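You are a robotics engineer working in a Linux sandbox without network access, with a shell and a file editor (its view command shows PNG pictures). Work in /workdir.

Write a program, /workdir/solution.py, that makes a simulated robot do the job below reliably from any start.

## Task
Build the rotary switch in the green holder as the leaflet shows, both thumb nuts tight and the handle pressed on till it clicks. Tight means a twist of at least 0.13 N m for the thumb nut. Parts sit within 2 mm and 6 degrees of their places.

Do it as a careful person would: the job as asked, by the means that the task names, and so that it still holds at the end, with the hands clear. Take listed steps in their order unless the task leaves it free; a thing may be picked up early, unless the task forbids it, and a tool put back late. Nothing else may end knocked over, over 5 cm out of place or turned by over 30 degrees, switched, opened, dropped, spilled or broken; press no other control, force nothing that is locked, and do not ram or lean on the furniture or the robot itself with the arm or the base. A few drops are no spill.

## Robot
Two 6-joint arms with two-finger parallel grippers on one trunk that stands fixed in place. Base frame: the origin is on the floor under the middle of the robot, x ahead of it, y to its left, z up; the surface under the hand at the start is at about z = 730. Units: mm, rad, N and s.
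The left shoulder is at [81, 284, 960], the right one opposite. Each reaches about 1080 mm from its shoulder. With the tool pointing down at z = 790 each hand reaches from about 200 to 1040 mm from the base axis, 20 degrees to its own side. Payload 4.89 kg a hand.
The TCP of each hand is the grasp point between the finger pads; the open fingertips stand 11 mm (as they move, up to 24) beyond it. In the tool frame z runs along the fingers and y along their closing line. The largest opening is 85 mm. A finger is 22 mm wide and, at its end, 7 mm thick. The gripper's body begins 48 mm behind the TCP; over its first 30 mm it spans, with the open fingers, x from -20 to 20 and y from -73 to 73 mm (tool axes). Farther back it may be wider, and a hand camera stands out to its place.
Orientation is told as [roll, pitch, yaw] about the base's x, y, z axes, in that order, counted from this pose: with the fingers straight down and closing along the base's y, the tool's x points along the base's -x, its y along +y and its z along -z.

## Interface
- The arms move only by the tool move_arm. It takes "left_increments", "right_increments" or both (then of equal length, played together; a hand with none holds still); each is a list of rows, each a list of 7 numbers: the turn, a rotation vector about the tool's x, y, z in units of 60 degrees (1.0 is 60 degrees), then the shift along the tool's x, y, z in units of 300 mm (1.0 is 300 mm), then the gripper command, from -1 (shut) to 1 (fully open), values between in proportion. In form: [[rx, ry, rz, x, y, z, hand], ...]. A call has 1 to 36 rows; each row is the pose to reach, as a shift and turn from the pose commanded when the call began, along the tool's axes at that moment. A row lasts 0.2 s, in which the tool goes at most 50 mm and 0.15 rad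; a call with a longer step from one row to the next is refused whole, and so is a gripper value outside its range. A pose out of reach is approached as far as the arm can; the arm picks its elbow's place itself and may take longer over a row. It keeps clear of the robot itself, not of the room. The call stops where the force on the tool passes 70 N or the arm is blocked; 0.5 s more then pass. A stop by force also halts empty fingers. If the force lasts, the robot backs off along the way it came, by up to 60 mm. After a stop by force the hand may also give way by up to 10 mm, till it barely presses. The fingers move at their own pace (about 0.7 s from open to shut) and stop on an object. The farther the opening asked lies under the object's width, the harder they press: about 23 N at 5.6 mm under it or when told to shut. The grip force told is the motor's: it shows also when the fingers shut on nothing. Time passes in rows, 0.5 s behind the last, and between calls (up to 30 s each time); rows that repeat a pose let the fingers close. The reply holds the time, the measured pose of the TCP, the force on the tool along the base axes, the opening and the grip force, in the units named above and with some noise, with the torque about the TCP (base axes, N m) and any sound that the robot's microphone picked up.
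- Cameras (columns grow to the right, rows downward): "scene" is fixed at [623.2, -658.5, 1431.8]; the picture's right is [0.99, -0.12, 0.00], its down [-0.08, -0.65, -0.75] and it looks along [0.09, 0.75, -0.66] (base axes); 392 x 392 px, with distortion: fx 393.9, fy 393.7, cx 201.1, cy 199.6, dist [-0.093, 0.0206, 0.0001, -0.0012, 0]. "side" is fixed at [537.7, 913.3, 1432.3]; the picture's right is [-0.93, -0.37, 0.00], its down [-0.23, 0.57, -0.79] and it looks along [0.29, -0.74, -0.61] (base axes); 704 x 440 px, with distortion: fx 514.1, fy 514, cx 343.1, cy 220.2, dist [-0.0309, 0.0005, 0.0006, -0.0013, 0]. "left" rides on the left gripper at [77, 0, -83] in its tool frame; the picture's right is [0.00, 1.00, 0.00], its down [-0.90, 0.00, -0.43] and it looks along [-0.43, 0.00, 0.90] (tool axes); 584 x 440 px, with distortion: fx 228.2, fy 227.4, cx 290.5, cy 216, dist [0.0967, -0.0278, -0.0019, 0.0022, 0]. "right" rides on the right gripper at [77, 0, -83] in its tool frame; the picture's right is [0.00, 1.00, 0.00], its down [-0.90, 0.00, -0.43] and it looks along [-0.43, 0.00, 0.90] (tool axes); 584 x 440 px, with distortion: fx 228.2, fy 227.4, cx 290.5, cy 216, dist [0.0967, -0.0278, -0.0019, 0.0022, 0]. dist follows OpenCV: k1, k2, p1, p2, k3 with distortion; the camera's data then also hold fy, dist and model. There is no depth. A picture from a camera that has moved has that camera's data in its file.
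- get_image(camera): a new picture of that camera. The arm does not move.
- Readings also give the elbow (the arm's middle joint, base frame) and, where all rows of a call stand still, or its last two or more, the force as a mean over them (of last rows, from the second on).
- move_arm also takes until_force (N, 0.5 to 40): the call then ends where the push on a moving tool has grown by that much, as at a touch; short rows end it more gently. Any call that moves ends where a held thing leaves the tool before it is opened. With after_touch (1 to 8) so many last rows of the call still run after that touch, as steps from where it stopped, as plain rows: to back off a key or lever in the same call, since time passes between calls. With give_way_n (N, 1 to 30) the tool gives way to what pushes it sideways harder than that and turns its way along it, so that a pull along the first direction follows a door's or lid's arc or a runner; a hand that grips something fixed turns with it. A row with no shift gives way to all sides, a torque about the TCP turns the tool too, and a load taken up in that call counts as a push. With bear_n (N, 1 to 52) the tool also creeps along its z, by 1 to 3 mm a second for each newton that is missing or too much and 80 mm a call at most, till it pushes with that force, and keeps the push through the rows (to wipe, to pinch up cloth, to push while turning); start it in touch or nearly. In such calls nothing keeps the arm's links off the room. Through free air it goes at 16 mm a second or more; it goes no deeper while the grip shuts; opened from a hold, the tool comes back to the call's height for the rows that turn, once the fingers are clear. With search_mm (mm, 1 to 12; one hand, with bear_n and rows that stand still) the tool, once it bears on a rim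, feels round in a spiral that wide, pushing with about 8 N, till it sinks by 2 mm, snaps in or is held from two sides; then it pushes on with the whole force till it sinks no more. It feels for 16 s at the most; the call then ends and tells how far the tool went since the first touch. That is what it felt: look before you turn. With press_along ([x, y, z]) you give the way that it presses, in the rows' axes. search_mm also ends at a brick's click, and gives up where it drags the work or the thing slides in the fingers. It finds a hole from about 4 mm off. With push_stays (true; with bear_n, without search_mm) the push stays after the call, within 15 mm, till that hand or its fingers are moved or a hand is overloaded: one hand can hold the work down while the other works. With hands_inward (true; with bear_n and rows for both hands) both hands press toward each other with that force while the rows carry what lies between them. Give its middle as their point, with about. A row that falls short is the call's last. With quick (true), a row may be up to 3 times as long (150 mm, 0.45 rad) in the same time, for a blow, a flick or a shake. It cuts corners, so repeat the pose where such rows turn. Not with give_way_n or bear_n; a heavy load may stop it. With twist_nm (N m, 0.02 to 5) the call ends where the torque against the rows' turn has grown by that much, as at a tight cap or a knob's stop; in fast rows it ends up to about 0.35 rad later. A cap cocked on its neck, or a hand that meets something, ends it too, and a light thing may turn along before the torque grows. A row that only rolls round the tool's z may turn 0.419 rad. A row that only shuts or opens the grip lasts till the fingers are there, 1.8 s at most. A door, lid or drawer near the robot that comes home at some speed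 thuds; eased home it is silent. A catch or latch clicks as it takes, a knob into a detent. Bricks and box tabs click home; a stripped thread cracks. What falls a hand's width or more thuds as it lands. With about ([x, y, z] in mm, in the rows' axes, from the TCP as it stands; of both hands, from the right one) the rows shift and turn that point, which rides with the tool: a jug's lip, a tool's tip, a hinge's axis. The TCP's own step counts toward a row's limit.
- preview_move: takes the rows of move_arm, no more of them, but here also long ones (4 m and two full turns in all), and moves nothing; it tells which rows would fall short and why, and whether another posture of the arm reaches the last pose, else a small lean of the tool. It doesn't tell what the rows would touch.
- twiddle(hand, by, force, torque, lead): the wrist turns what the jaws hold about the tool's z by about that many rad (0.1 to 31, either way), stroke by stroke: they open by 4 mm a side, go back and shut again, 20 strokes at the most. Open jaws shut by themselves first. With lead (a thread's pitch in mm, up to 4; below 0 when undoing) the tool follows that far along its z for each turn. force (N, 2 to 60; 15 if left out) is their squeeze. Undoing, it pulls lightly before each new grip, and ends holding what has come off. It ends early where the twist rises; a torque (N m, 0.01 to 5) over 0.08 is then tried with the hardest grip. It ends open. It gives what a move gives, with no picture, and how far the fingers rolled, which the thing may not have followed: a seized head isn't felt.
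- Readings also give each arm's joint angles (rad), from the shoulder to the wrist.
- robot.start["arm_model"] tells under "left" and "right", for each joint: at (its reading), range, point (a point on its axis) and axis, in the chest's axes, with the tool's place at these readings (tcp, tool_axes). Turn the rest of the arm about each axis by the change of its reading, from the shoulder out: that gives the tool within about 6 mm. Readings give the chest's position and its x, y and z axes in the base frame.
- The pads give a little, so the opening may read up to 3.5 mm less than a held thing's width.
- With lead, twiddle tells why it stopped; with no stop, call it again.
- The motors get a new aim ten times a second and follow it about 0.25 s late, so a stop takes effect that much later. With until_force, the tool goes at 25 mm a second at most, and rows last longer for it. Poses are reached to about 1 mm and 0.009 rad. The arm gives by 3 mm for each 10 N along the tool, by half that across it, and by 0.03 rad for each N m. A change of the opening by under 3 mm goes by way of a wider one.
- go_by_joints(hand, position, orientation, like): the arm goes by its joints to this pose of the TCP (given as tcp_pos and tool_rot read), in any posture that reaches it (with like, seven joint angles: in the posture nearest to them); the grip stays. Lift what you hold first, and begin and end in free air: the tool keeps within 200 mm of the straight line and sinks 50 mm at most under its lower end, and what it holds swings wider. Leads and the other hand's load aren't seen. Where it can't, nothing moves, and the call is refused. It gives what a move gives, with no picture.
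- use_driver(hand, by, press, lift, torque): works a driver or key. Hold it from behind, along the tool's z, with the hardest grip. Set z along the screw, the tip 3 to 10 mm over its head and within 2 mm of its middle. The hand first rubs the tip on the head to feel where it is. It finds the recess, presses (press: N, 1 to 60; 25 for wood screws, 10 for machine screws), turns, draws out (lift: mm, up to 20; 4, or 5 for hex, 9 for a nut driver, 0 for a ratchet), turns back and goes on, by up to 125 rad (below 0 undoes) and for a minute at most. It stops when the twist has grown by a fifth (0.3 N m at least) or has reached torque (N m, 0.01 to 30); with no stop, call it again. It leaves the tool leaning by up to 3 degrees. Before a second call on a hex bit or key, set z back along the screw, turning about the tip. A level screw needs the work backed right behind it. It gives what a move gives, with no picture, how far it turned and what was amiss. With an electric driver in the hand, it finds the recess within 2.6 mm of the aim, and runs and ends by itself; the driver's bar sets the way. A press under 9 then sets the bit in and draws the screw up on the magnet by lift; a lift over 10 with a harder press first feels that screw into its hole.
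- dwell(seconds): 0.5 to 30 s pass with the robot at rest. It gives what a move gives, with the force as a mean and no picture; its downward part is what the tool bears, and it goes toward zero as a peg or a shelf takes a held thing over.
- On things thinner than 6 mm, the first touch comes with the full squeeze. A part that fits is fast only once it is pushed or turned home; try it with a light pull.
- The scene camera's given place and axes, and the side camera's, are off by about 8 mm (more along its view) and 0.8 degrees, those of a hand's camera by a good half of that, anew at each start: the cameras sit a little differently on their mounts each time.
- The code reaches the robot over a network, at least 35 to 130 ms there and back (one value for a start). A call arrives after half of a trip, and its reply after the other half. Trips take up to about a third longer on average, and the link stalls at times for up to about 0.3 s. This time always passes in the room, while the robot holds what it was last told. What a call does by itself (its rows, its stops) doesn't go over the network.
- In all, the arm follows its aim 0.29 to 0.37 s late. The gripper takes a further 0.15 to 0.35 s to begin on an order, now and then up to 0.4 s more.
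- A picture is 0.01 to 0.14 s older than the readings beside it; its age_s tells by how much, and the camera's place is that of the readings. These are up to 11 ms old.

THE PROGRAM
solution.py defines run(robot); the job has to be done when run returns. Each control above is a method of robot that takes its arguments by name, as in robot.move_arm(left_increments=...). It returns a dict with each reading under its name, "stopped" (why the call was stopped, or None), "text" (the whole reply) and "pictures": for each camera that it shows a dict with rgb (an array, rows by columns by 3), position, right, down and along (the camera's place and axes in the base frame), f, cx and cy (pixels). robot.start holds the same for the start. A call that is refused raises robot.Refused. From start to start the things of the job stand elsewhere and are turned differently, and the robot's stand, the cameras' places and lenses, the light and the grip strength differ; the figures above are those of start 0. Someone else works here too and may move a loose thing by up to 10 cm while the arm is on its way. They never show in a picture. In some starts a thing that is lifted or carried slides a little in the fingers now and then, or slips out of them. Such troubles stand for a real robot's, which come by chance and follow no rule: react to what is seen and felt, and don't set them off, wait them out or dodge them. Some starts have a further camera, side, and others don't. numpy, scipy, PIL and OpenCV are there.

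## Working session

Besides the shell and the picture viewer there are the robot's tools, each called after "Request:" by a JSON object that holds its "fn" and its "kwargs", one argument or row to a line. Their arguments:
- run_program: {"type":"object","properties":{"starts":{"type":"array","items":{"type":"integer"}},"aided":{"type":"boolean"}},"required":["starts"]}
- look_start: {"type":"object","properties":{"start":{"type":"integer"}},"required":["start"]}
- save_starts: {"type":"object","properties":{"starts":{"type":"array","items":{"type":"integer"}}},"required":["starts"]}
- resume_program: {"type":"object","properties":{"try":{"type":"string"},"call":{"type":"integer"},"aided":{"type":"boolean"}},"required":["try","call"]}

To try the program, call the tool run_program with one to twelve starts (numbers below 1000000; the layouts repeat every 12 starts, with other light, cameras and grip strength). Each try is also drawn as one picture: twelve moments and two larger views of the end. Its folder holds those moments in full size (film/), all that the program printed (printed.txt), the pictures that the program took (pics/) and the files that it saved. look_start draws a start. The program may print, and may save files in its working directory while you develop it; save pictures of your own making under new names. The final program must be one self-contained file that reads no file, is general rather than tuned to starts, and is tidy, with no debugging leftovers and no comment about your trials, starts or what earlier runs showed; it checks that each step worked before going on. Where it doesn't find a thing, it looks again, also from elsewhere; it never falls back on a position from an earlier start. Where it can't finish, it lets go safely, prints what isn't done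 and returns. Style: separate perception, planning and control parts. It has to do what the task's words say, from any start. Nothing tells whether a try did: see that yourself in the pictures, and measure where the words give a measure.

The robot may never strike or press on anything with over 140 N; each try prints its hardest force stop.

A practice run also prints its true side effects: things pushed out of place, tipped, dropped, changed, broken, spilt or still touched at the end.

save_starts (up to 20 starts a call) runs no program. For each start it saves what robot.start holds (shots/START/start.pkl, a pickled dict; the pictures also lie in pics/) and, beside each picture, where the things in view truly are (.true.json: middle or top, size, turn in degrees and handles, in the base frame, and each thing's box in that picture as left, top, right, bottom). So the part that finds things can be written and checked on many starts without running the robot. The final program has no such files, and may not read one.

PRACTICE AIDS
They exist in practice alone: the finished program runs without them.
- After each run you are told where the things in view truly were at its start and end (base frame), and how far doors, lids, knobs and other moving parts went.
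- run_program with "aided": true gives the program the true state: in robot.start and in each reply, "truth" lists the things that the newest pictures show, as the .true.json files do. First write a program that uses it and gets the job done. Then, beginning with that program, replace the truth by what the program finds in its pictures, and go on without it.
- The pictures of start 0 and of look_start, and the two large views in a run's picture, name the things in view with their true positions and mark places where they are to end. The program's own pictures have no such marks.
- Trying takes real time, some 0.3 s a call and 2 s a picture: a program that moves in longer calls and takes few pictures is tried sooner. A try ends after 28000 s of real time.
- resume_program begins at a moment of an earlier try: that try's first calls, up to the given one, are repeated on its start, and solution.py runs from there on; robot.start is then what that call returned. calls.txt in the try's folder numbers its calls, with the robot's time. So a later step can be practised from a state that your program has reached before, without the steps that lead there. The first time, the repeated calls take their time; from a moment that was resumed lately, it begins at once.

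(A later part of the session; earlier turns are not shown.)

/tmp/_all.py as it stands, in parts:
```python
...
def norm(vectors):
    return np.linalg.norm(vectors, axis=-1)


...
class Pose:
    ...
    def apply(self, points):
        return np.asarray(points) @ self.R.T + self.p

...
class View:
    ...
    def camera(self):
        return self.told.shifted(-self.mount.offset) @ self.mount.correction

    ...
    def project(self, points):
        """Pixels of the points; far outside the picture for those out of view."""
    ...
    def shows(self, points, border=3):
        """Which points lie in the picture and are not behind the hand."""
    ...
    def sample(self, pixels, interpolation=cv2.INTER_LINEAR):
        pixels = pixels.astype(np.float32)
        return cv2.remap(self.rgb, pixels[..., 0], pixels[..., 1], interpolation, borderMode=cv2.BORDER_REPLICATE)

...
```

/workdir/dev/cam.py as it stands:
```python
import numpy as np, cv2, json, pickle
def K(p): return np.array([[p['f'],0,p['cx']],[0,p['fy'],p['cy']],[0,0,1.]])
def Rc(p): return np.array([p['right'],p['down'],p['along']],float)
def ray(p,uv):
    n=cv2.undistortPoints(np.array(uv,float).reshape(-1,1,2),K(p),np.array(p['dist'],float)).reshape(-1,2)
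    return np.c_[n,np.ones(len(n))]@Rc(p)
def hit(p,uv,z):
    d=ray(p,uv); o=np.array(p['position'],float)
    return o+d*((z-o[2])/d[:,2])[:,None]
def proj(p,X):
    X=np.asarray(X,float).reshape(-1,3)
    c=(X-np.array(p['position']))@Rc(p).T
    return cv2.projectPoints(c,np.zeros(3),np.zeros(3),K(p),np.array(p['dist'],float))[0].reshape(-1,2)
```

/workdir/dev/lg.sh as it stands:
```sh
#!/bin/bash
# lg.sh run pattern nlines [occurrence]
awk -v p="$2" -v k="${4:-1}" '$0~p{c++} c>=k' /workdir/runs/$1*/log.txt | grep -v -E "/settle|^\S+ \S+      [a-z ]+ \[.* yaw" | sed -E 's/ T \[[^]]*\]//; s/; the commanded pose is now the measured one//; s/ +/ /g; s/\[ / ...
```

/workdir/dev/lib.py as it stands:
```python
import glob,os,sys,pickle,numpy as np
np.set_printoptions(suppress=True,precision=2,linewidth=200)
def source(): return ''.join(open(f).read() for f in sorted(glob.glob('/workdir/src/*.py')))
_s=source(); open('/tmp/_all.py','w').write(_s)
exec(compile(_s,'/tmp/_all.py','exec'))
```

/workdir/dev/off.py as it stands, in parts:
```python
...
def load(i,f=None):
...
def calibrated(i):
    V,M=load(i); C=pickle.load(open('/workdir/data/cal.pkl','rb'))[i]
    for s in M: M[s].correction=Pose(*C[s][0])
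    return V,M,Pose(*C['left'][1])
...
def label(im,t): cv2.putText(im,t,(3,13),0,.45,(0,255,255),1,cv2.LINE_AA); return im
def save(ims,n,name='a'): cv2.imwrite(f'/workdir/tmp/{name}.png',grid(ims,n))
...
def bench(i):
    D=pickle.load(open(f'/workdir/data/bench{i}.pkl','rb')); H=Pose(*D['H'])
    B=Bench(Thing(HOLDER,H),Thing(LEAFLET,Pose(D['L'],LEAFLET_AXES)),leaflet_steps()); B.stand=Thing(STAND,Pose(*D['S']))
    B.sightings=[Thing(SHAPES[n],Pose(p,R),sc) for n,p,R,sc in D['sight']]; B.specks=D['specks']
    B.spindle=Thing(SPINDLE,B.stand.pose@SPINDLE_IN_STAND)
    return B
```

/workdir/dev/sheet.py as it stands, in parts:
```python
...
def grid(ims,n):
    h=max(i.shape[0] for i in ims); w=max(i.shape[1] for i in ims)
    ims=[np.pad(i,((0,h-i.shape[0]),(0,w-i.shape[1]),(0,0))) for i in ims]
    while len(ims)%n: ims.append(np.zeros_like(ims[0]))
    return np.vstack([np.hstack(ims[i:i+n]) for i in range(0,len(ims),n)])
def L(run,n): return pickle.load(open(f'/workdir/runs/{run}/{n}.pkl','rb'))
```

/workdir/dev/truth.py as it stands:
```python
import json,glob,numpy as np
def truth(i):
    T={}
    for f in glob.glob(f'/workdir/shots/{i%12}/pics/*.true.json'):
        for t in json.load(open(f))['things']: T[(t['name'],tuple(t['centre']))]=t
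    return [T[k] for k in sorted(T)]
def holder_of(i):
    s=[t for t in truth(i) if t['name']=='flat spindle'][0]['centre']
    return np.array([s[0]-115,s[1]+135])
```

```bash
cd /workdir; ls runs/004_start2/pics; cat dev/e3.py dev/e4.py | head -80; cat dev/sheet.py
```

```text
000_left.json
000_left.png
000_right.json
000_right.png
000_scene.json
000_scene.png
000_side.json
000_side.png
003_right.json
003_right.png
006_right.json
006_right.png
008_right.json
008_right.png
010_right.json
010_right.png
012_right.json
012_right.png
014_right.json
014_right.png
017_right.json
017_right.png
019_right.json
019_right.png
021_right.json
021_right.png
024_right.json
024_right.png
026_right.json
026_right.png
028_right.json
028_right.png
031_right.json
031_right.png
033_right.json
033_right.png
035_right.json
035_right.png
def run(robot):
    L,A=arms(robot)
    L.go([500,450,1050])
    T=np.array([450,-50,790.]); R=rpy(0,0,0)
    def rep(tag,o):
        print(tag,'t',o['time'],np.round(A.p-T,1),A.rd('tool_rot'),A.rd('wrist_force'),A.rd('torque'),A.rd('finger_gap'),o['stopped'])
    A.g=-0.6
    rep('go',A.go(T,R))
    for i in range(3):
        o=robot.dwell(seconds=0.5); A.st['last']=o; rep('dwell',o)
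    print(o['text'])
    for i in range(4): rep('zero',A.call([[0]*6+[A.g]]))
    for i in range(6): rep('x+0.3',A.call([[0,0,0,-0.3/300,0,0,A.g]]))
    for i in range(6): rep('x-0.3',A.call([[0,0,0,0.3/300,0,0,A.g]]))
    for i in range(6): rep('corr',A.go(T,R,hold=0))
    for i in range(4): rep('z-3',A.call([[0,0,0,0,0,3/300,A.g]]))
    for i in range(4): rep('z+3',A.call([[0,0,0,0,0,-3/300,A.g]]))
    for i in range(3): 
        rep('z-10',A.call([[0,0,0,0,0,10/300,A.g]]))
        rep('z+10',A.call([[0,0,0,0,0,-10/300,A.g]]))
    for i in range(3): 
        rep('z+40',A.call([[0,0,0,0,0,-40/300,A.g]]))
        rep('z-40',A.call([[0,0,0,0,0,40/300,A.g]]))
    for i in range(3): rep('yaw',A.call([[0,0,0.01/1.047,0,0,0,A.g]]))
    for i in range(3): rep('corr',A.go(T,R,hold=0))
    for step,uf in ((5,3),(1,3),(0.5,1.5),(1,8)):
        A.go([450,-50,765],R); rep('above',A.go([450,-50,765],R))
        o=A.go([450,-50,748],R,step=step,hold=0,until_force=uf); rep(f'touch {step} {uf}',o)
        print([l for l in o['text'].split('\n') if not l.startswith(('left','right_','chest'))])
        o=robot.dwell(seconds=0.5); A.st['last']=o; rep('dwell',o)
        rep('zero',A.call([[0]*6+[A.g]]*3))
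        rep('z+1',A.call([[0,0,0,0,0,-1/300,A.g]]*3))
        rep('z+1',A.call([[0,0,0,0,0,-1/300,A.g]]*3))
    A.go([450,-50,758],R)
    o=A.call([[0]*6+[A.g]]*10,bear_n=5); rep('bear',o); print(o['text'])
    o=robot.dwell(seconds=0.5); A.st['last']=o; rep('dwell',o)
    A.go(T,R)
def run(robot):
    L,A=arms(robot)
    log=[]
    C=[A.p,A.R]
    def cmd(p,R,tag,n=1,hold=0,**kw):
        d=C[1].T@(np.array(p,float)-C[0]); w=Rot.from_matrix(C[1].T@R).as_rotvec()
        n=max(n,int(np.ceil(max(np.linalg.norm(d)/45,np.linalg.norm(w)/0.14))))
        rows=[list(w*k/n/(np.pi/3))+list(d*k/n/300)+[A.g] for k in range(1,n+1)]
        o=A.call(rows+[rows[-1]]*hold,**kw); C[0]=np.array(p,float); C[1]=R
        log.append((tag,C[0].copy(),R,A.p,np.array(A.rd('tool_rot')),np.array(A.rd('joint angles')),o['time']))
    T=np.array([650,-50,900.]); R=rpy(0,0,0)
    L.go([500,450,1050])
    cmd(T,R,'start',hold=3)
    for ax in range(3):
        for k in list(range(1,21))+list(range(19,-1,-1)):
            cmd(T+np.eye(3)[ax]*0.25*k,R,'xyz'[ax])
    for ax in range(3):
        for k in list(range(1,11))+list(range(9,-1,-1)):
            cmd(T,rpy(*(np.eye(3)[ax]*0.002*k)),'rpw'[ax])
    rng=np.random.default_rng(0)
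    for k in range(12):
        cmd(T+rng.normal(0,10,3),R,'away',hold=2)
        cmd(T,R,'back',hold=2)
    for k in range(8):
        cmd(T+[0,0,10],R,'up',hold=2)
        cmd(T,R,'down',n=5,hold=2)
    for k in range(8):
        cmd(T+[0.25*k,0,0],R,'give',hold=2,give_way_n=10)
    for k in range(8):
        cmd(T+[0,0.25*k,0],R,'until',hold=2,until_force=10)
    pickle.dump((log,robot.start['arm_model']),open('log.pkl','wb'))
import sys,pickle,cv2,numpy as np
sys.path.insert(0,'/workdir/dev')
from cam import *
def virt(p,target,size_mm=40,px=440,gain=1.3):
    """a virtual pinhole view centred on the target, upright"""
    o=np.array(p['position']); a=np.array(target,float)-o; D=np.linalg.norm(a); a/=D
    r=-np.array(p['right']); r=r-a*(r@a); r/=np.linalg.norm(r); d=np.cross(a,r)
    g=(np.arange(px)-px/2+.5)*size_mm/px
    P=np.array(target)+g[None,:,None]*r+g[:,None,None]*d
    uv=proj(p,P).reshape(px,px,2).astype(np.float32)
    im=cv2.remap(p['rgb'][:,:,::-1],uv[...,0],uv[...,1],cv2.INTER_CUBIC)
    return np.clip(im*gain,0,255).astype(np.uint8)
def grid(ims,n):
    h=max(i.shape[0] for i in ims); w=max(i.shape[1] for i in ims)
    ims=[np.pad(i,((0,h-i.shape[0]),(0,w-i.shape[1]),(0,0))) for i in ims]
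    while len(ims)%n: ims.append(np.zeros_like(ims[0]))
    return np.vstack([np.hstack(ims[i:i+n]) for i in range(0,len(ims),n)])
def L(run,n): return pickle.load(open(f'/workdir/runs/{run}/{n}.pkl','rb'))
```

```bash
cd /workdir/dev; cat > t_tmp.py <<'E'
from sheet import *
ims=[np.ascontiguousarray(L('004_start2',f'leaf{i}')['rgb'][::-1,::-1,::-1]) for i in range(15)]
cv2.imwrite('/workdir/tmp/a.png',cv2.resize(grid(ims,5),None,fx=.6,fy=.6,interpolation=cv2.INTER_AREA))
E
python t_tmp.py
```

```text
(no output)
```

View /workdir/tmp/a.png

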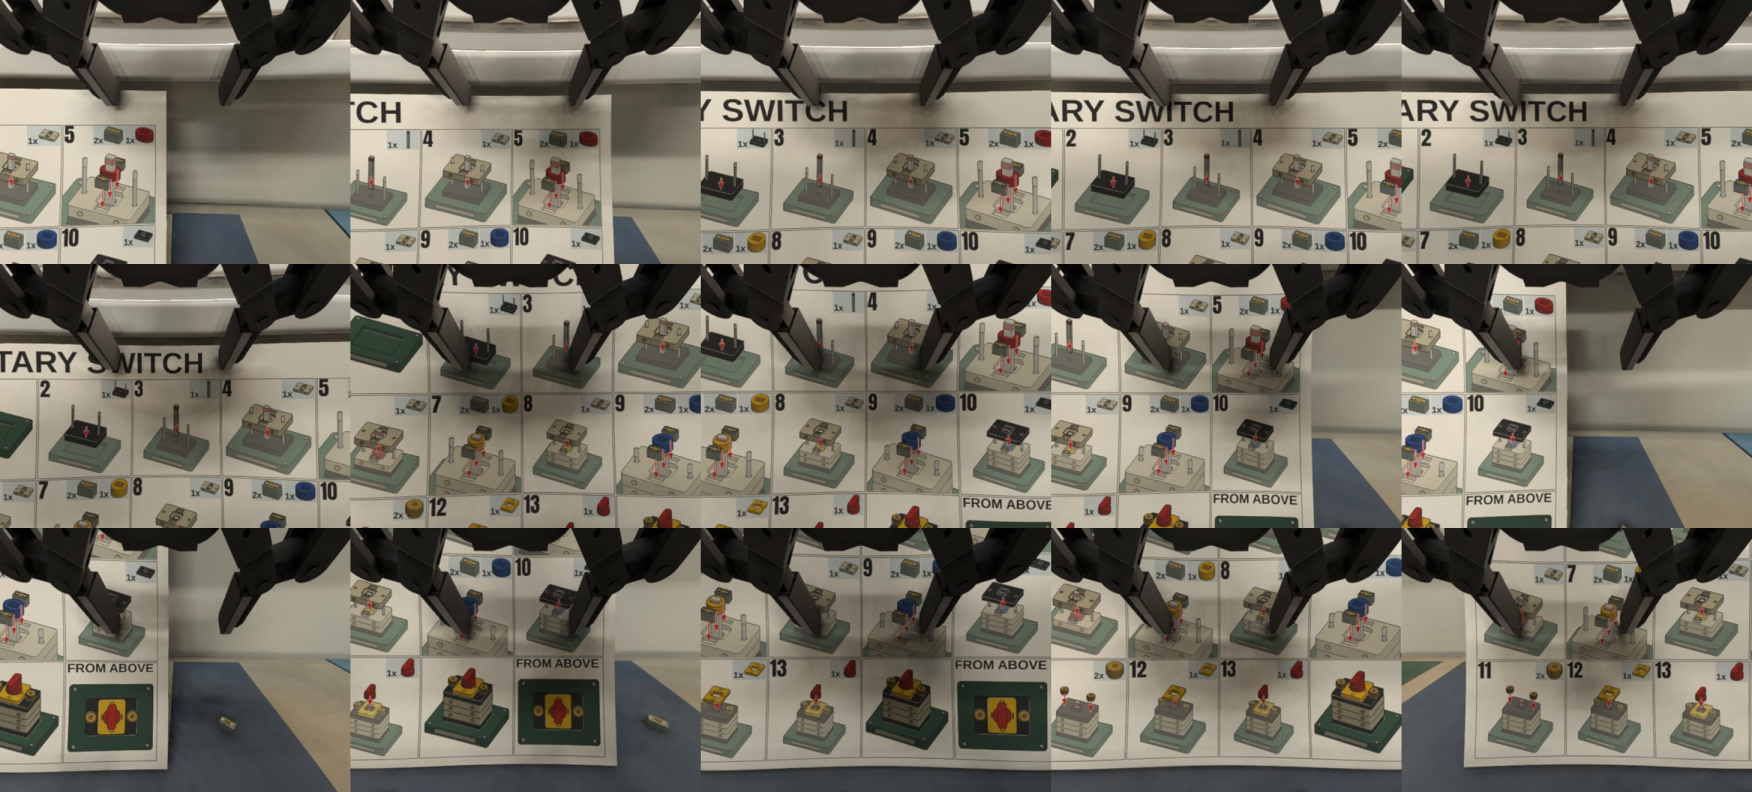

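```bash
cd /workdir/dev; cat > t_tmp.py <<'E'
from sheet import *
def im(i): return np.ascontiguousarray(L('004_start2',f'leaf{i}')['rgb'][::-1,::-1,::-1])
def c(i,x0,y0,w=170,h=170): return np.clip(cv2.resize(im(i)[y0:y0+h,x0:x0+w],None,fx=3.2,fy=3.2,interpolation=cv2.INTER_CUBIC)*1.35,0,255).astype(np.uint8)
ims=[c(10,100,215),c(11,110,215),c(14,250,215),c(14,400,215),c(2,115,210),c(0,100,210)]
cv2.imwrite('/workdir/tmp/a.png',grid(ims,3))
E
python t_tmp.py
```

```text
(no output)
```

View /workdir/tmp/a.png

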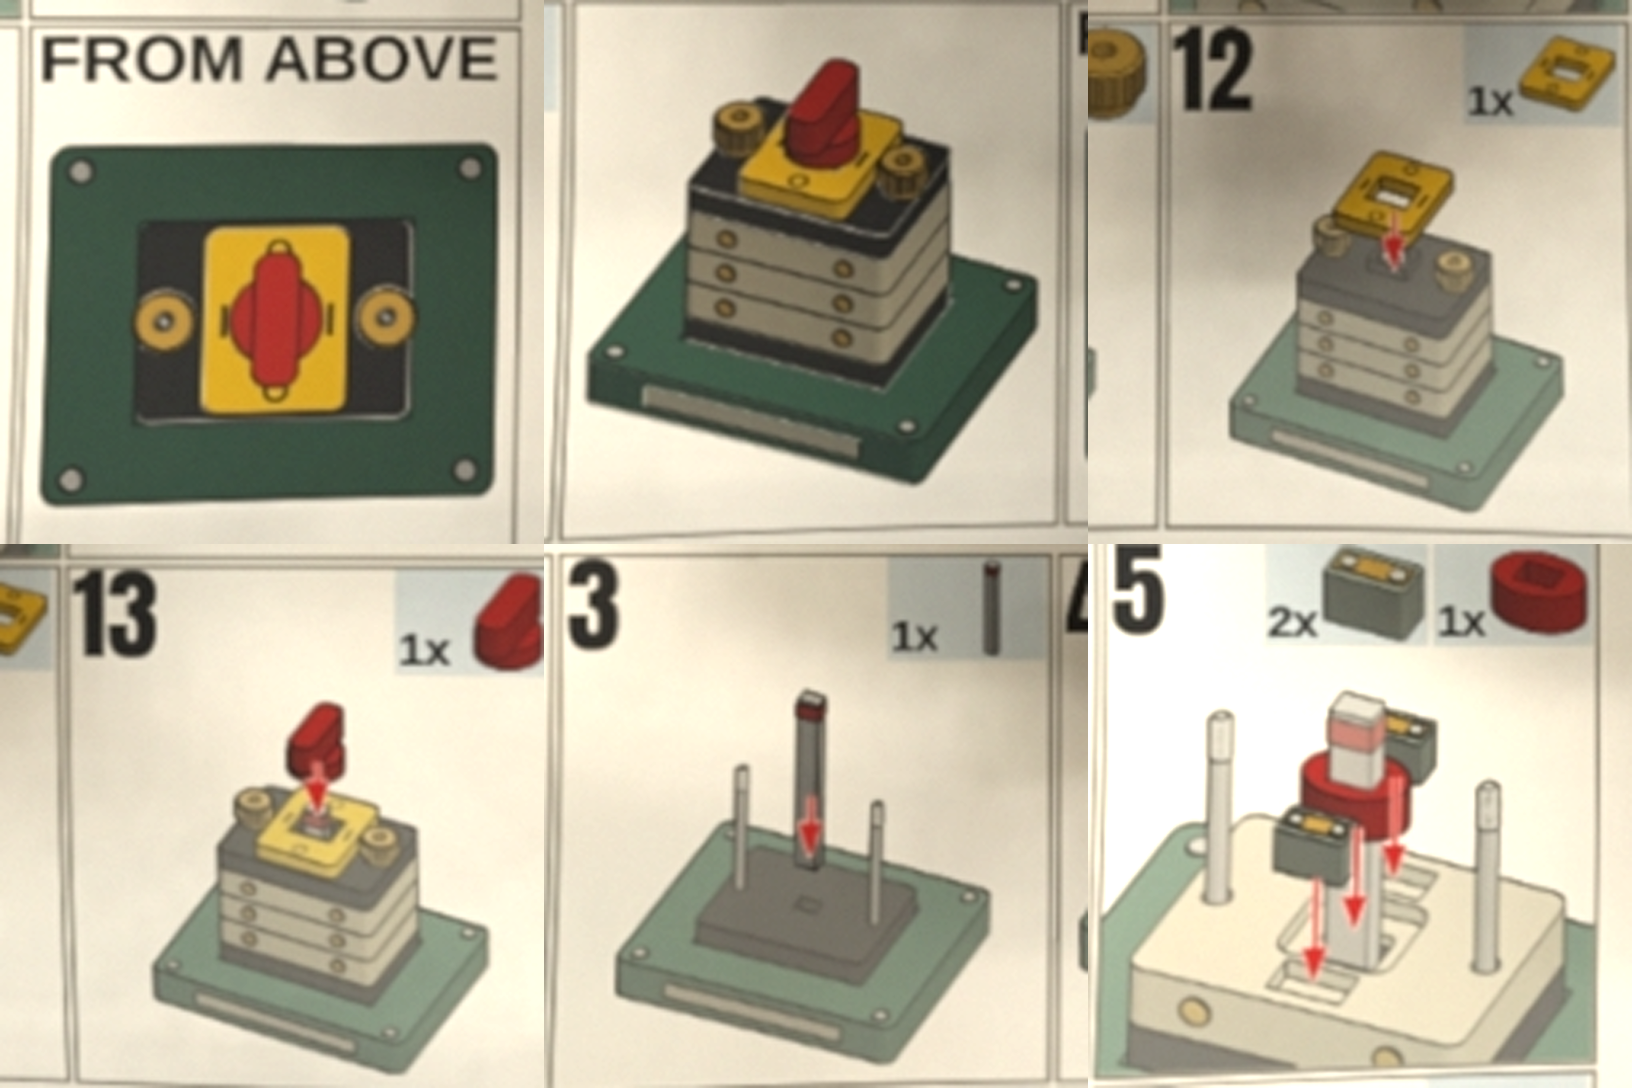

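```bash
cd /workdir/dev; cat > t_tmp.py <<'E'
from off import *
ims=[]
for i in range(12):
    V,M,H=calibrated(i); B=bench(i); Lp=B.leaflet.pose
    a,b=np.meshgrid(np.arange(210,-210,-1.0),np.arange(297,0,-1.0))
    P=Lp.apply(np.stack([b,a,np.ones_like(a)],-1))
    out=np.zeros(P.shape,np.float32); best=np.zeros(P.shape[:2])
    for n,v in V.items():
        if not v.side: continue
        ok=v.shows(P[::3,::3]); ok=np.kron(ok,np.ones((3,3)))[:P.shape[0],:P.shape[1]]
        d=P-v.camera.p; q=ok*np.clip(-(d@Lp.R[:,2]),0,None)/norm(d)**3
        m=q>best; out[m]=v.sample(v.project(P))[m]; best[m]=q[m]
    ims.append(label(np.clip(out[:,:,::-1]*1.2,0,255).astype(np.uint8).copy(),str(i)))
save(ims,4)
E
python t_tmp.py
```

```text
(no output)
```

View /workdir/tmp/a.png

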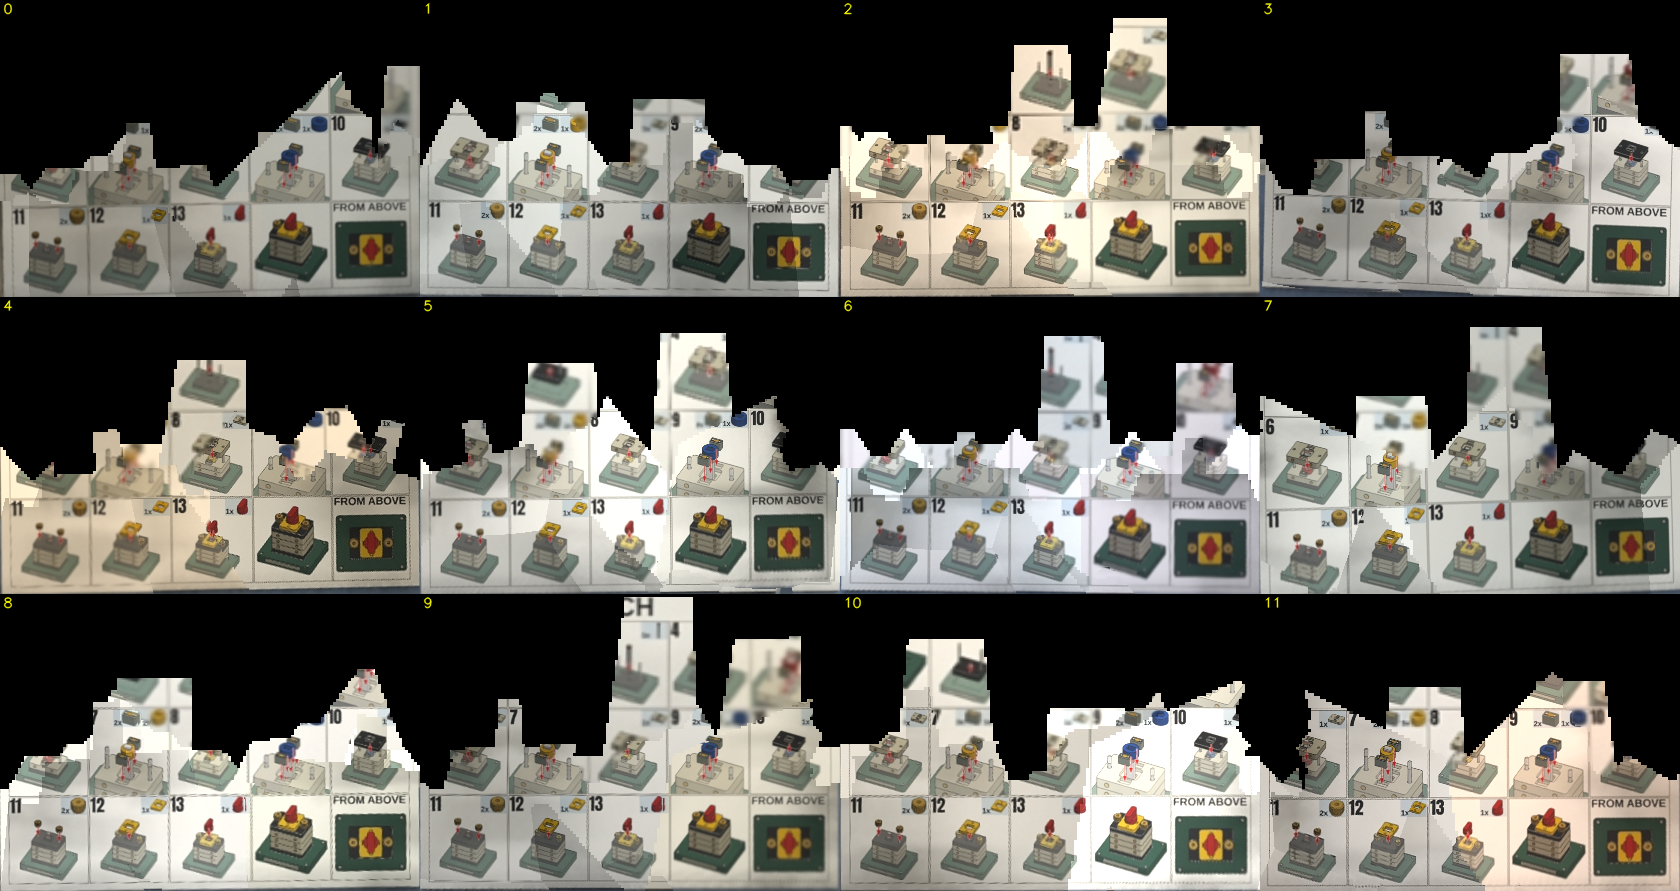

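```bash
cd /workdir/dev; grep -H RECOVER ../runs/01[567]*/log.txt | grep -v "on the handle" | cut -c1-200; for r in 017_start24 017_start26 017_start34; do echo "== $r"; n=$(grep -n "left the fingers" ../runs/$r/log.txt | cut -d: -f1); for k in $n; do sed -n "$((k-7)),$((k+1))p" ../runs/$r/log.txt | sed -E 's/ +/ /g' | cut -c1-260; echo; done; done
```

```text
../runs/016_start14/log.txt:[249 560]  RECOVER Trouble('the bridge does not go into its seat')
../runs/016_start14/log.txt:[277 644]  RECOVER Trouble('the bridge does not go into its seat')
../runs/016_start14/log.txt:[308 731]  RECOVER Trouble('the bridge does not go into its seat')
../runs/016_start14/log.txt:[336 815]  RECOVER Trouble('the bridge does not go into its seat')
../runs/016_start14/log.txt:[364 900]  RECOVER Trouble('the bridge does not go into its seat')
../runs/016_start14/log.txt:[394 982]  RECOVER Trouble('the bridge does not go into its seat')
../runs/016_start14/log.txt:[421 1065]  RECOVER Trouble('the bridge does not go into its seat')
../runs/016_start14/log.txt:[447 1146]  RECOVER Trouble('the bridge does not go into its seat')
../runs/016_start14/log.txt:[482 1238]  RECOVER Trouble('the bridge does not go into its seat')
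../runs/016_start17/log.txt:[84 247]  RECOVER Trouble('the spindle left the fingers')
../runs/017_start24/log.txt:[300 683]  RECOVER Trouble('the fingers shut to 0.1 mm on the bridge')
../runs/017_start24/log.txt:[312 712]  RECOVER Trouble('the fingers shut to 0.1 mm on the bridge')
../runs/017_start24/log.txt:[325 745]  RECOVER Trouble('the fingers shut to 0.0 mm on the bridge')
../runs/017_start24/log.txt:[338 775]  RECOVER Trouble('the fingers shut to 0.0 mm on the bridge')
../runs/017_start26/log.txt:[268 579]  RECOVER Trouble('the bridge left the fingers')
../runs/017_start26/log.txt:[370 800]  RECOVER Trouble('the fingers shut to 0.0 mm on the bridge')
../runs/017_start26/log.txt:[397 851]  RECOVER Trouble('the bridge left the fingers')
../runs/017_start27/log.txt:[336 753]  RECOVER Trouble('the bridge met something over its place')
../runs/017_start27/log.txt:[472 1023]  RECOVER Trouble('the thumb nut left the fingers')
../runs/017_start34/log.txt:[245 629]  RECOVER Trouble('the deck does not go into its seat')
../runs/017_start34/log.txt:[283 720]  RECOVER Trouble('the yellow cam did not come to rest on the table')
../runs/017_start34/log.txt:[361 874]  RECOVER Trouble('the deck left the fingers')
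../runs/017_start34/log.txt:[526 1221]  RECOVER Trouble('the thumb nut left the fingers')
../runs/017_start34/log.txt:[612 1415]  RECOVER Trouble('the fingers shut to 19.3 mm on the thumb nut')
../runs/017_start34/log.txt:[625 1444]  RECOVER Trouble('the fingers shut to 19.1 mm on the thumb nut')
../runs/017_start34/log.txt:[637 1474]  RECOVER Trouble('the fingers shut to 19.0 mm on the thumb nut')
../runs/017_start34/log.txt:[651 1504]  RECOVER Trouble('the fingers shut to 19.1 mm on the thumb nut')
../runs/017_start34/log.txt:[664 1533]  RECOVER Trouble('the fingers shut to 13.1 mm on the thumb nut')
../runs/017_start34/log.txt:[674 1560]  RECOVER Trouble('the fingers shut to 13.3 mm on the thumb nut')
== 017_start24
== 017_start26
[262 572] r _take/settle 1 p [ 872.6 -226.2 760. ] F [-0.9 -0.2 0.1] T [0. 0.01 0.05] gap 37.7 0.0 
[263 573] r _take/settle 1 p [ 872.6 -226.4 761.2] F [-0.3 -0.6 0.4] T [-0.02 0. 0.02] gap 37.7 0.0 
[264 574] r _take/settle 1 p [ 874.2 -226.3 761.1] F [ 0.1 -0.5 -0.9] T [-0.03 0.02 0.02] gap 37.7 0.1 
[265 575] r _take/settle 1 p [ 873.3 -227.3 760.9] F [-0.5 0.3 0.9] T [ 0. -0.01 0.02] gap 37.7 0.1 
[266 576] r _take/settle 1 p [ 872.4 -227.6 761.1] F [-0.3 0. 0.6] T [-0.06 0.02 0.02] gap 37.7 0.1 
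[267 577] r _take/set_gap 1 p [ 872.5 -227.5 761.4] F [-0.5 0.3 0.8] T [-0.01 -0.01 0. ] gap 16.2 26.5 
[268 579] r _take/shift 3 p [ 872.1 -226.5 774.4] F [ 0.6 -0.5 0.3] T [ 0. 0. -0.03] gap 0.1 21.9 stopped in row 3 (right hand): the held thing left the tool; the commanded pose is now the measured one
[268 579] RECOVER Trouble('the bridge left the fingers')
[269 580] r let_go/set_gap 1 p [ 872.1 -226.5 774.4] F [ 0.3 -0.7 -0.9] T [ 0.01 -0.02 0.03] gap 7.9 0.0 

[392 847] r _slide_in/feel 3 {'until_force': 6} p [614.1 53.9 835.9] F [-0.2 -0.7 0.2] T [ 0. -0.02 -0.01] gap 16.0 26.9 
[393 848] r _slide_in/settle 1 p [614.1 54.2 835.1] F [ 0.3 0.5 -0.3] T [-0.01 -0.02 -0.02] gap 16.0 26.8 
[394 848] r _slide_in/settle 1 p [612.6 53.8 834.9] F [ 0. 0.5 -0.5] T [ 0.02 -0.01 0.03] gap 16.0 26.9 
[395 849] r _slide_in/settle 1 p [613.1 54.6 836. ] F [-0.4 0.4 -0.4] T [-0.01 -0.02 0.02] gap 16.0 26.7 
[396 850] r _slide_in/settle 1 p [613.1 54.5 836. ] F [-0.3 0.7 0.1] T [ 0.01 0.02 -0.02] gap 16.0 26.6 
[396 850] over [-0.49 0.29 6.58]
[397 851] r _slide_in/feel 3 {'until_force': 6} p [613.2 55.6 835.5] F [-0.4 0.8 3.6] T [ 0.01 -0.02 0. ] gap 0.1 17.2 stopped in row 2 (right hand): force
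[397 851] RECOVER Trouble('the bridge left the fingers')
[398 853] r let_go/set_gap 1 p [613.2 55.5 835.5] F [ 0.2 0.7 -0.1] T [-0.01 0.02 -0.02] gap 7.9 0.0 

== 017_start34
[355 864] l _take/feel 3 {'until_force': 6} p [867.5 114.9 760.7] F [-0.4 -0.2 -0.7] T [ 0.01 -0.04 -0.02] gap 78.0 0.1 
[356 866] l _take/settle 1 p [867.2 116.2 760.9] F [-0.3 0.4 -0.3] T [0.01 0.03 0.01] gap 78.0 0.0 
[357 866] l _take/settle 1 p [866.4 114.7 760.7] F [ 0.7 0.2 -0.3] T [0.01 0. 0.01] gap 78.0 0.0 
[358 867] l _take/settle 1 p [866.5 114.8 760.8] F [-0.3 0.1 0.2] T [ 0. -0.02 0.02] gap 78.0 0.1 
[359 869] l _take/set_gap 1 p [866.4 114.8 760.7] F [0.7 1.3 0.5] T [ 0.02 0.01 -0.01] gap 56.1 25.4 
[360 871] l _take/shift 3 p [866.6 115.1 775.3] F [ 0.3 0. -0.3] T [-0.01 0.01 -0.01] gap 56.1 26.0 
[361 874] l _fit/travel 29 p [859.8 75. 794.5] F [0.5 1.2 0. ] T [ 0.03 -0.02 -0.03] gap 0.0 20.9 stopped in row 10 (left hand): the held thing left the tool; the commanded pose is now the measured one
[361 874] RECOVER Trouble('the deck left the fingers')
[362 875] l let_go/set_gap 1 p [859.8 74.9 794.7] F [0.1 0.3 0.2] T [-0.03 0.01 -0.03] gap 8.1 0.1 

[521 1210] LOOK 091_thumbnut1_look_at
[521 1210] SEEN ('thumb nut', '[0.23 0.22 0. ] [0. 0. 2.02]', 0.71)
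[522 1212] r _take/feel 3 {'until_force': 6} p [ 776.7 -336.9 756.5] F [ 0.6 -0.4 -0.4] T [-0.02 0.02 -0.02] gap 39.7 0.1 
[523 1213] r _take/settle 1 p [ 777.9 -336.6 756.8] F [-0.1 0.8 0. ] T [-0.01 0.04 0.02] gap 39.7 0.0 
[524 1215] r _take/set_gap 1 p [ 777.9 -336.6 756.9] F [-0.8 0.1 0.8] T [-0.01 -0.02 0. ] gap 16.9 25.3 
[525 1216] r _take/shift 3 p [ 778. -336.2 770.6] F [-0.2 0.2 -0.3] T [ 0.03 -0.02 -0.01] gap 16.9 25.7 
[526 1221] r _fit/travel 30 p [ 823.3 -138.9 789.2] F [0. 0.1 1. ] T [ 0. -0.06 0.02] gap 0.0 21.0 stopped in row 20 (right hand): the held thing left the tool; the commanded pose is now the measured one
[526 1221] RECOVER Trouble('the thumb nut left the fingers')
[527 1222] r let_go/set_gap 1 p [ 822.8 -139.5 788.4] F [ 0.6 -0.6 0.1] T [0. 0. 0.03] gap 7.9 0.1 
```

```bash
cd /workdir; python - <<'E'
import json
d=json.load(open('shots/2/pics/000_scene.true.json'))
print({k:v for k,v in d.items() if k!='things'}); [print(t) for t in d['things'][:30:3]]
E
./dev/lg.sh 017_start27 "STEP thumb nut 2" 16; grep -n "left the fingers" -B3 runs/017_start27/log.txt | cut -c1-220; ./dev/lg.sh 017_start28 "STEP handle" 16; cat runs/017_start34/printed.txt | tail -5
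```

```text
{'time_s': 0.0}
{'name': 'rear plate', 'centre': [706.0, 354.0, 771.0], 'size': [76.0, 56.0, 81.0], 'yaw': 150.0, 'tilt': 0, 'foot_top_z': [730.0, 811.0], 'box': [116, 239, 145, 280]}
{'name': 'red cam', 'centre': [670.0, 199.0, 735.0], 'size': [24.0, 17.0, 11.0], 'yaw': 89.0, 'tilt': 0, 'foot_top_z': [730.0, 741.0], 'box': [170, 235, 177, 243]}
{'name': 'contact deck', 'centre': [755.0, 41.0, 737.0], 'size': [76.0, 56.0, 15.0], 'yaw': 13.0, 'tilt': 0, 'foot_top_z': [730.0, 745.0], 'box': [166, 194, 194, 212]}
{'name': 'contact bridge', 'centre': [595.0, -100.0, 735.0], 'size': [16.0, 9.0, 11.0], 'yaw': 151.0, 'tilt': 0, 'foot_top_z': [730.0, 741.0]}
{'name': 'contact bridge', 'centre': [384.0, -251.0, 735.0], 'size': [16.0, 9.0, 11.0], 'yaw': 59.0, 'tilt': 0, 'foot_top_z': [730.0, 741.0]}
{'name': 'marking plate', 'centre': [540.0, 67.0, 734.0], 'size': [40.0, 52.0, 8.0], 'yaw': -75.0, 'tilt': 0, 'foot_top_z': [730.0, 738.0], 'box': [224, 224, 244, 237]}
[462 994] STEP thumb nut 2 cpu 95
[462 994] TAKE thumb nut [870.83 -31.87 730. ] yaw -2.0 0.66 right Grip(along='y', width=17.2, tip=1.8, offset=0.0, pivot=10.0) pitch 0.0 open 39.2
[463 1001] l park/travel 30 p [417.9 466.9 1051.3] F [0.4 0. 0.2] gap 85.0 0.0 
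[464 1003] l park/travel 4 p [418. 466.8 1051.3] F [0.2 0.6 0.5] gap 85.0 0.1 
[465 1010] r _take/travel 30 p [812.4 -87.5 870.3] F [-0.5 -0.6 0.1] gap 39.2 0.0 
[466 1013] r _take/travel 11 p [870.9 -30.9 793.4] F [0.1 0.4 0.6] gap 39.2 0.0 
[467 1013] LOOK 082_thumbnut2_look_at
[467 1013] SEEN ('thumb nut', '[0.86 0.39 0. ] [-0. 0. -0.29]', 0.67)
[469 1017] r _take/feel 3 {'until_force': 6} p [871.6 -31.3 756.4] F [-0.6 -0.2 -0.1] gap 39.2 0.0 
[470 1018] r _take/set_gap 1 p [871.6 -31.3 756.3] F [-0.5 0.1 0.1] gap 17.7 39.2 
[471 1019] r _take/shift 3 p [872.5 -30.9 769.8] F [-0.1 -0.5 -0.8] gap 17.7 38.7 
[471 1019] PUT [719.95 54.49 730. ] yaw 90.0
[472 1023] r _put_down/travel 18 p [718.8 56.4 775.6] F [0.3 -0.2 -0.7] gap 0.0 28.3 stopped in row 17 (right hand): the held thing left the tool
[472 1023] RECOVER Trouble('the thumb nut left the fingers')
[473 1025] r let_go/set_gap 1 p [718.8 56.3 775.6] F [-0.2 0.7 -0.9] gap 7.8 0.1 
[474 1026] r _recover/shift 5 p [718.8 56.6 805.6] F [-0.4 -0.8 0.1] gap 7.8 0.1 
656-[471 1019]      r _take/shift 3  p [872.5 -30.9 769.8] F [-0.1 -0.5 -0.8] T [0.01 0.02 0.05] gap 17.7 38.7 
657-[471 1019]  PUT [719.95  54.49 730.  ] yaw 90.0
658-[472 1023]      r _put_down/travel 18  p [718.8  56.4 775.6] F [ 0.3 -0.2 -0.7] T [ 0.01 -0.01  0.04] gap 0.0 28.3 stopped in row 17 (right hand): the held thing left the tool; the commanded pose is now the measured 
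659:[472 1023]  RECOVER Trouble('the thumb nut left the fingers')
[584 1294] STEP handle cpu 91
[584 1294] TAKE handle [753.11 -329.8 730. ] yaw 65.2 0.69 right Grip(along='y', width=11.2, tip=11.5, offset=0.0, pivot=10.0) pitch 0.0 open 33.2
[585 1302] l park/travel 30 p [462.7 421.9 1035.4] F [0.1 0.9 0.5] gap 85.3 0.1 
[586 1304] l park/travel 9 p [427. 474.3 1046.3] F [-0.2 -0.4 0.7] gap 85.3 0.0 
[587 1312] r _take/travel 30 p [755.7 -329.2 802.7] F [0.4 -0.6 -0.3] gap 33.5 0.1 
[588 1312] LOOK 085_handle_look_at
[588 1312] SEEN ('handle', '[0.01 0.41 -0. ] [-0. 0. 2.23]', 0.59)
[591 1316] r _take/feel 3 {'until_force': 6} p [753.9 -329.3 765.8] F [-0.7 -0.2 -0.3] gap 33.5 0.0 
[594 1319] r _take/set_gap 1 p [753. -329.1 765.9] F [0.4 0.4 0.5] gap 12.9 29.5 
[594 1319] RECOVER Trouble('the fingers shut to 12.9 mm on the handle')
[595 1320] r let_go/set_gap 1 p [753. -329.1 765.9] F [-0.6 0.1 -0.7] gap 20.7 0.1 
[596 1322] r _recover/shift 5 p [752.5 -328. 797.6] F [1.1 -0.7 0.4] gap 20.7 0.1 
[597 1328] r view/travel 29 p [780.3 -372.7 876.6] F [0.3 -0.4 1. ] gap 85.0 0.0 
[598 1328] LOOK 086_handle_look_round
[599 1334] r view/travel 26 p [784.2 -284.7 876.8] F [-0.1 1.1 -0.5] gap 85.0 0.1 
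[600 1334] LOOK 087_handle_look_round
thumb nut 2: the fingers shut to 19.0 mm on the thumb nut
thumb nut 2: the fingers shut to 19.1 mm on the thumb nut
thumb nut 2: the fingers shut to 13.1 mm on the thumb nut
thumb nut 2: the fingers shut to 13.3 mm on the thumb nut
Giving up: the thumb nut 2 could not be fitted. Not done: thumb nut 2, marking plate, handle.
```

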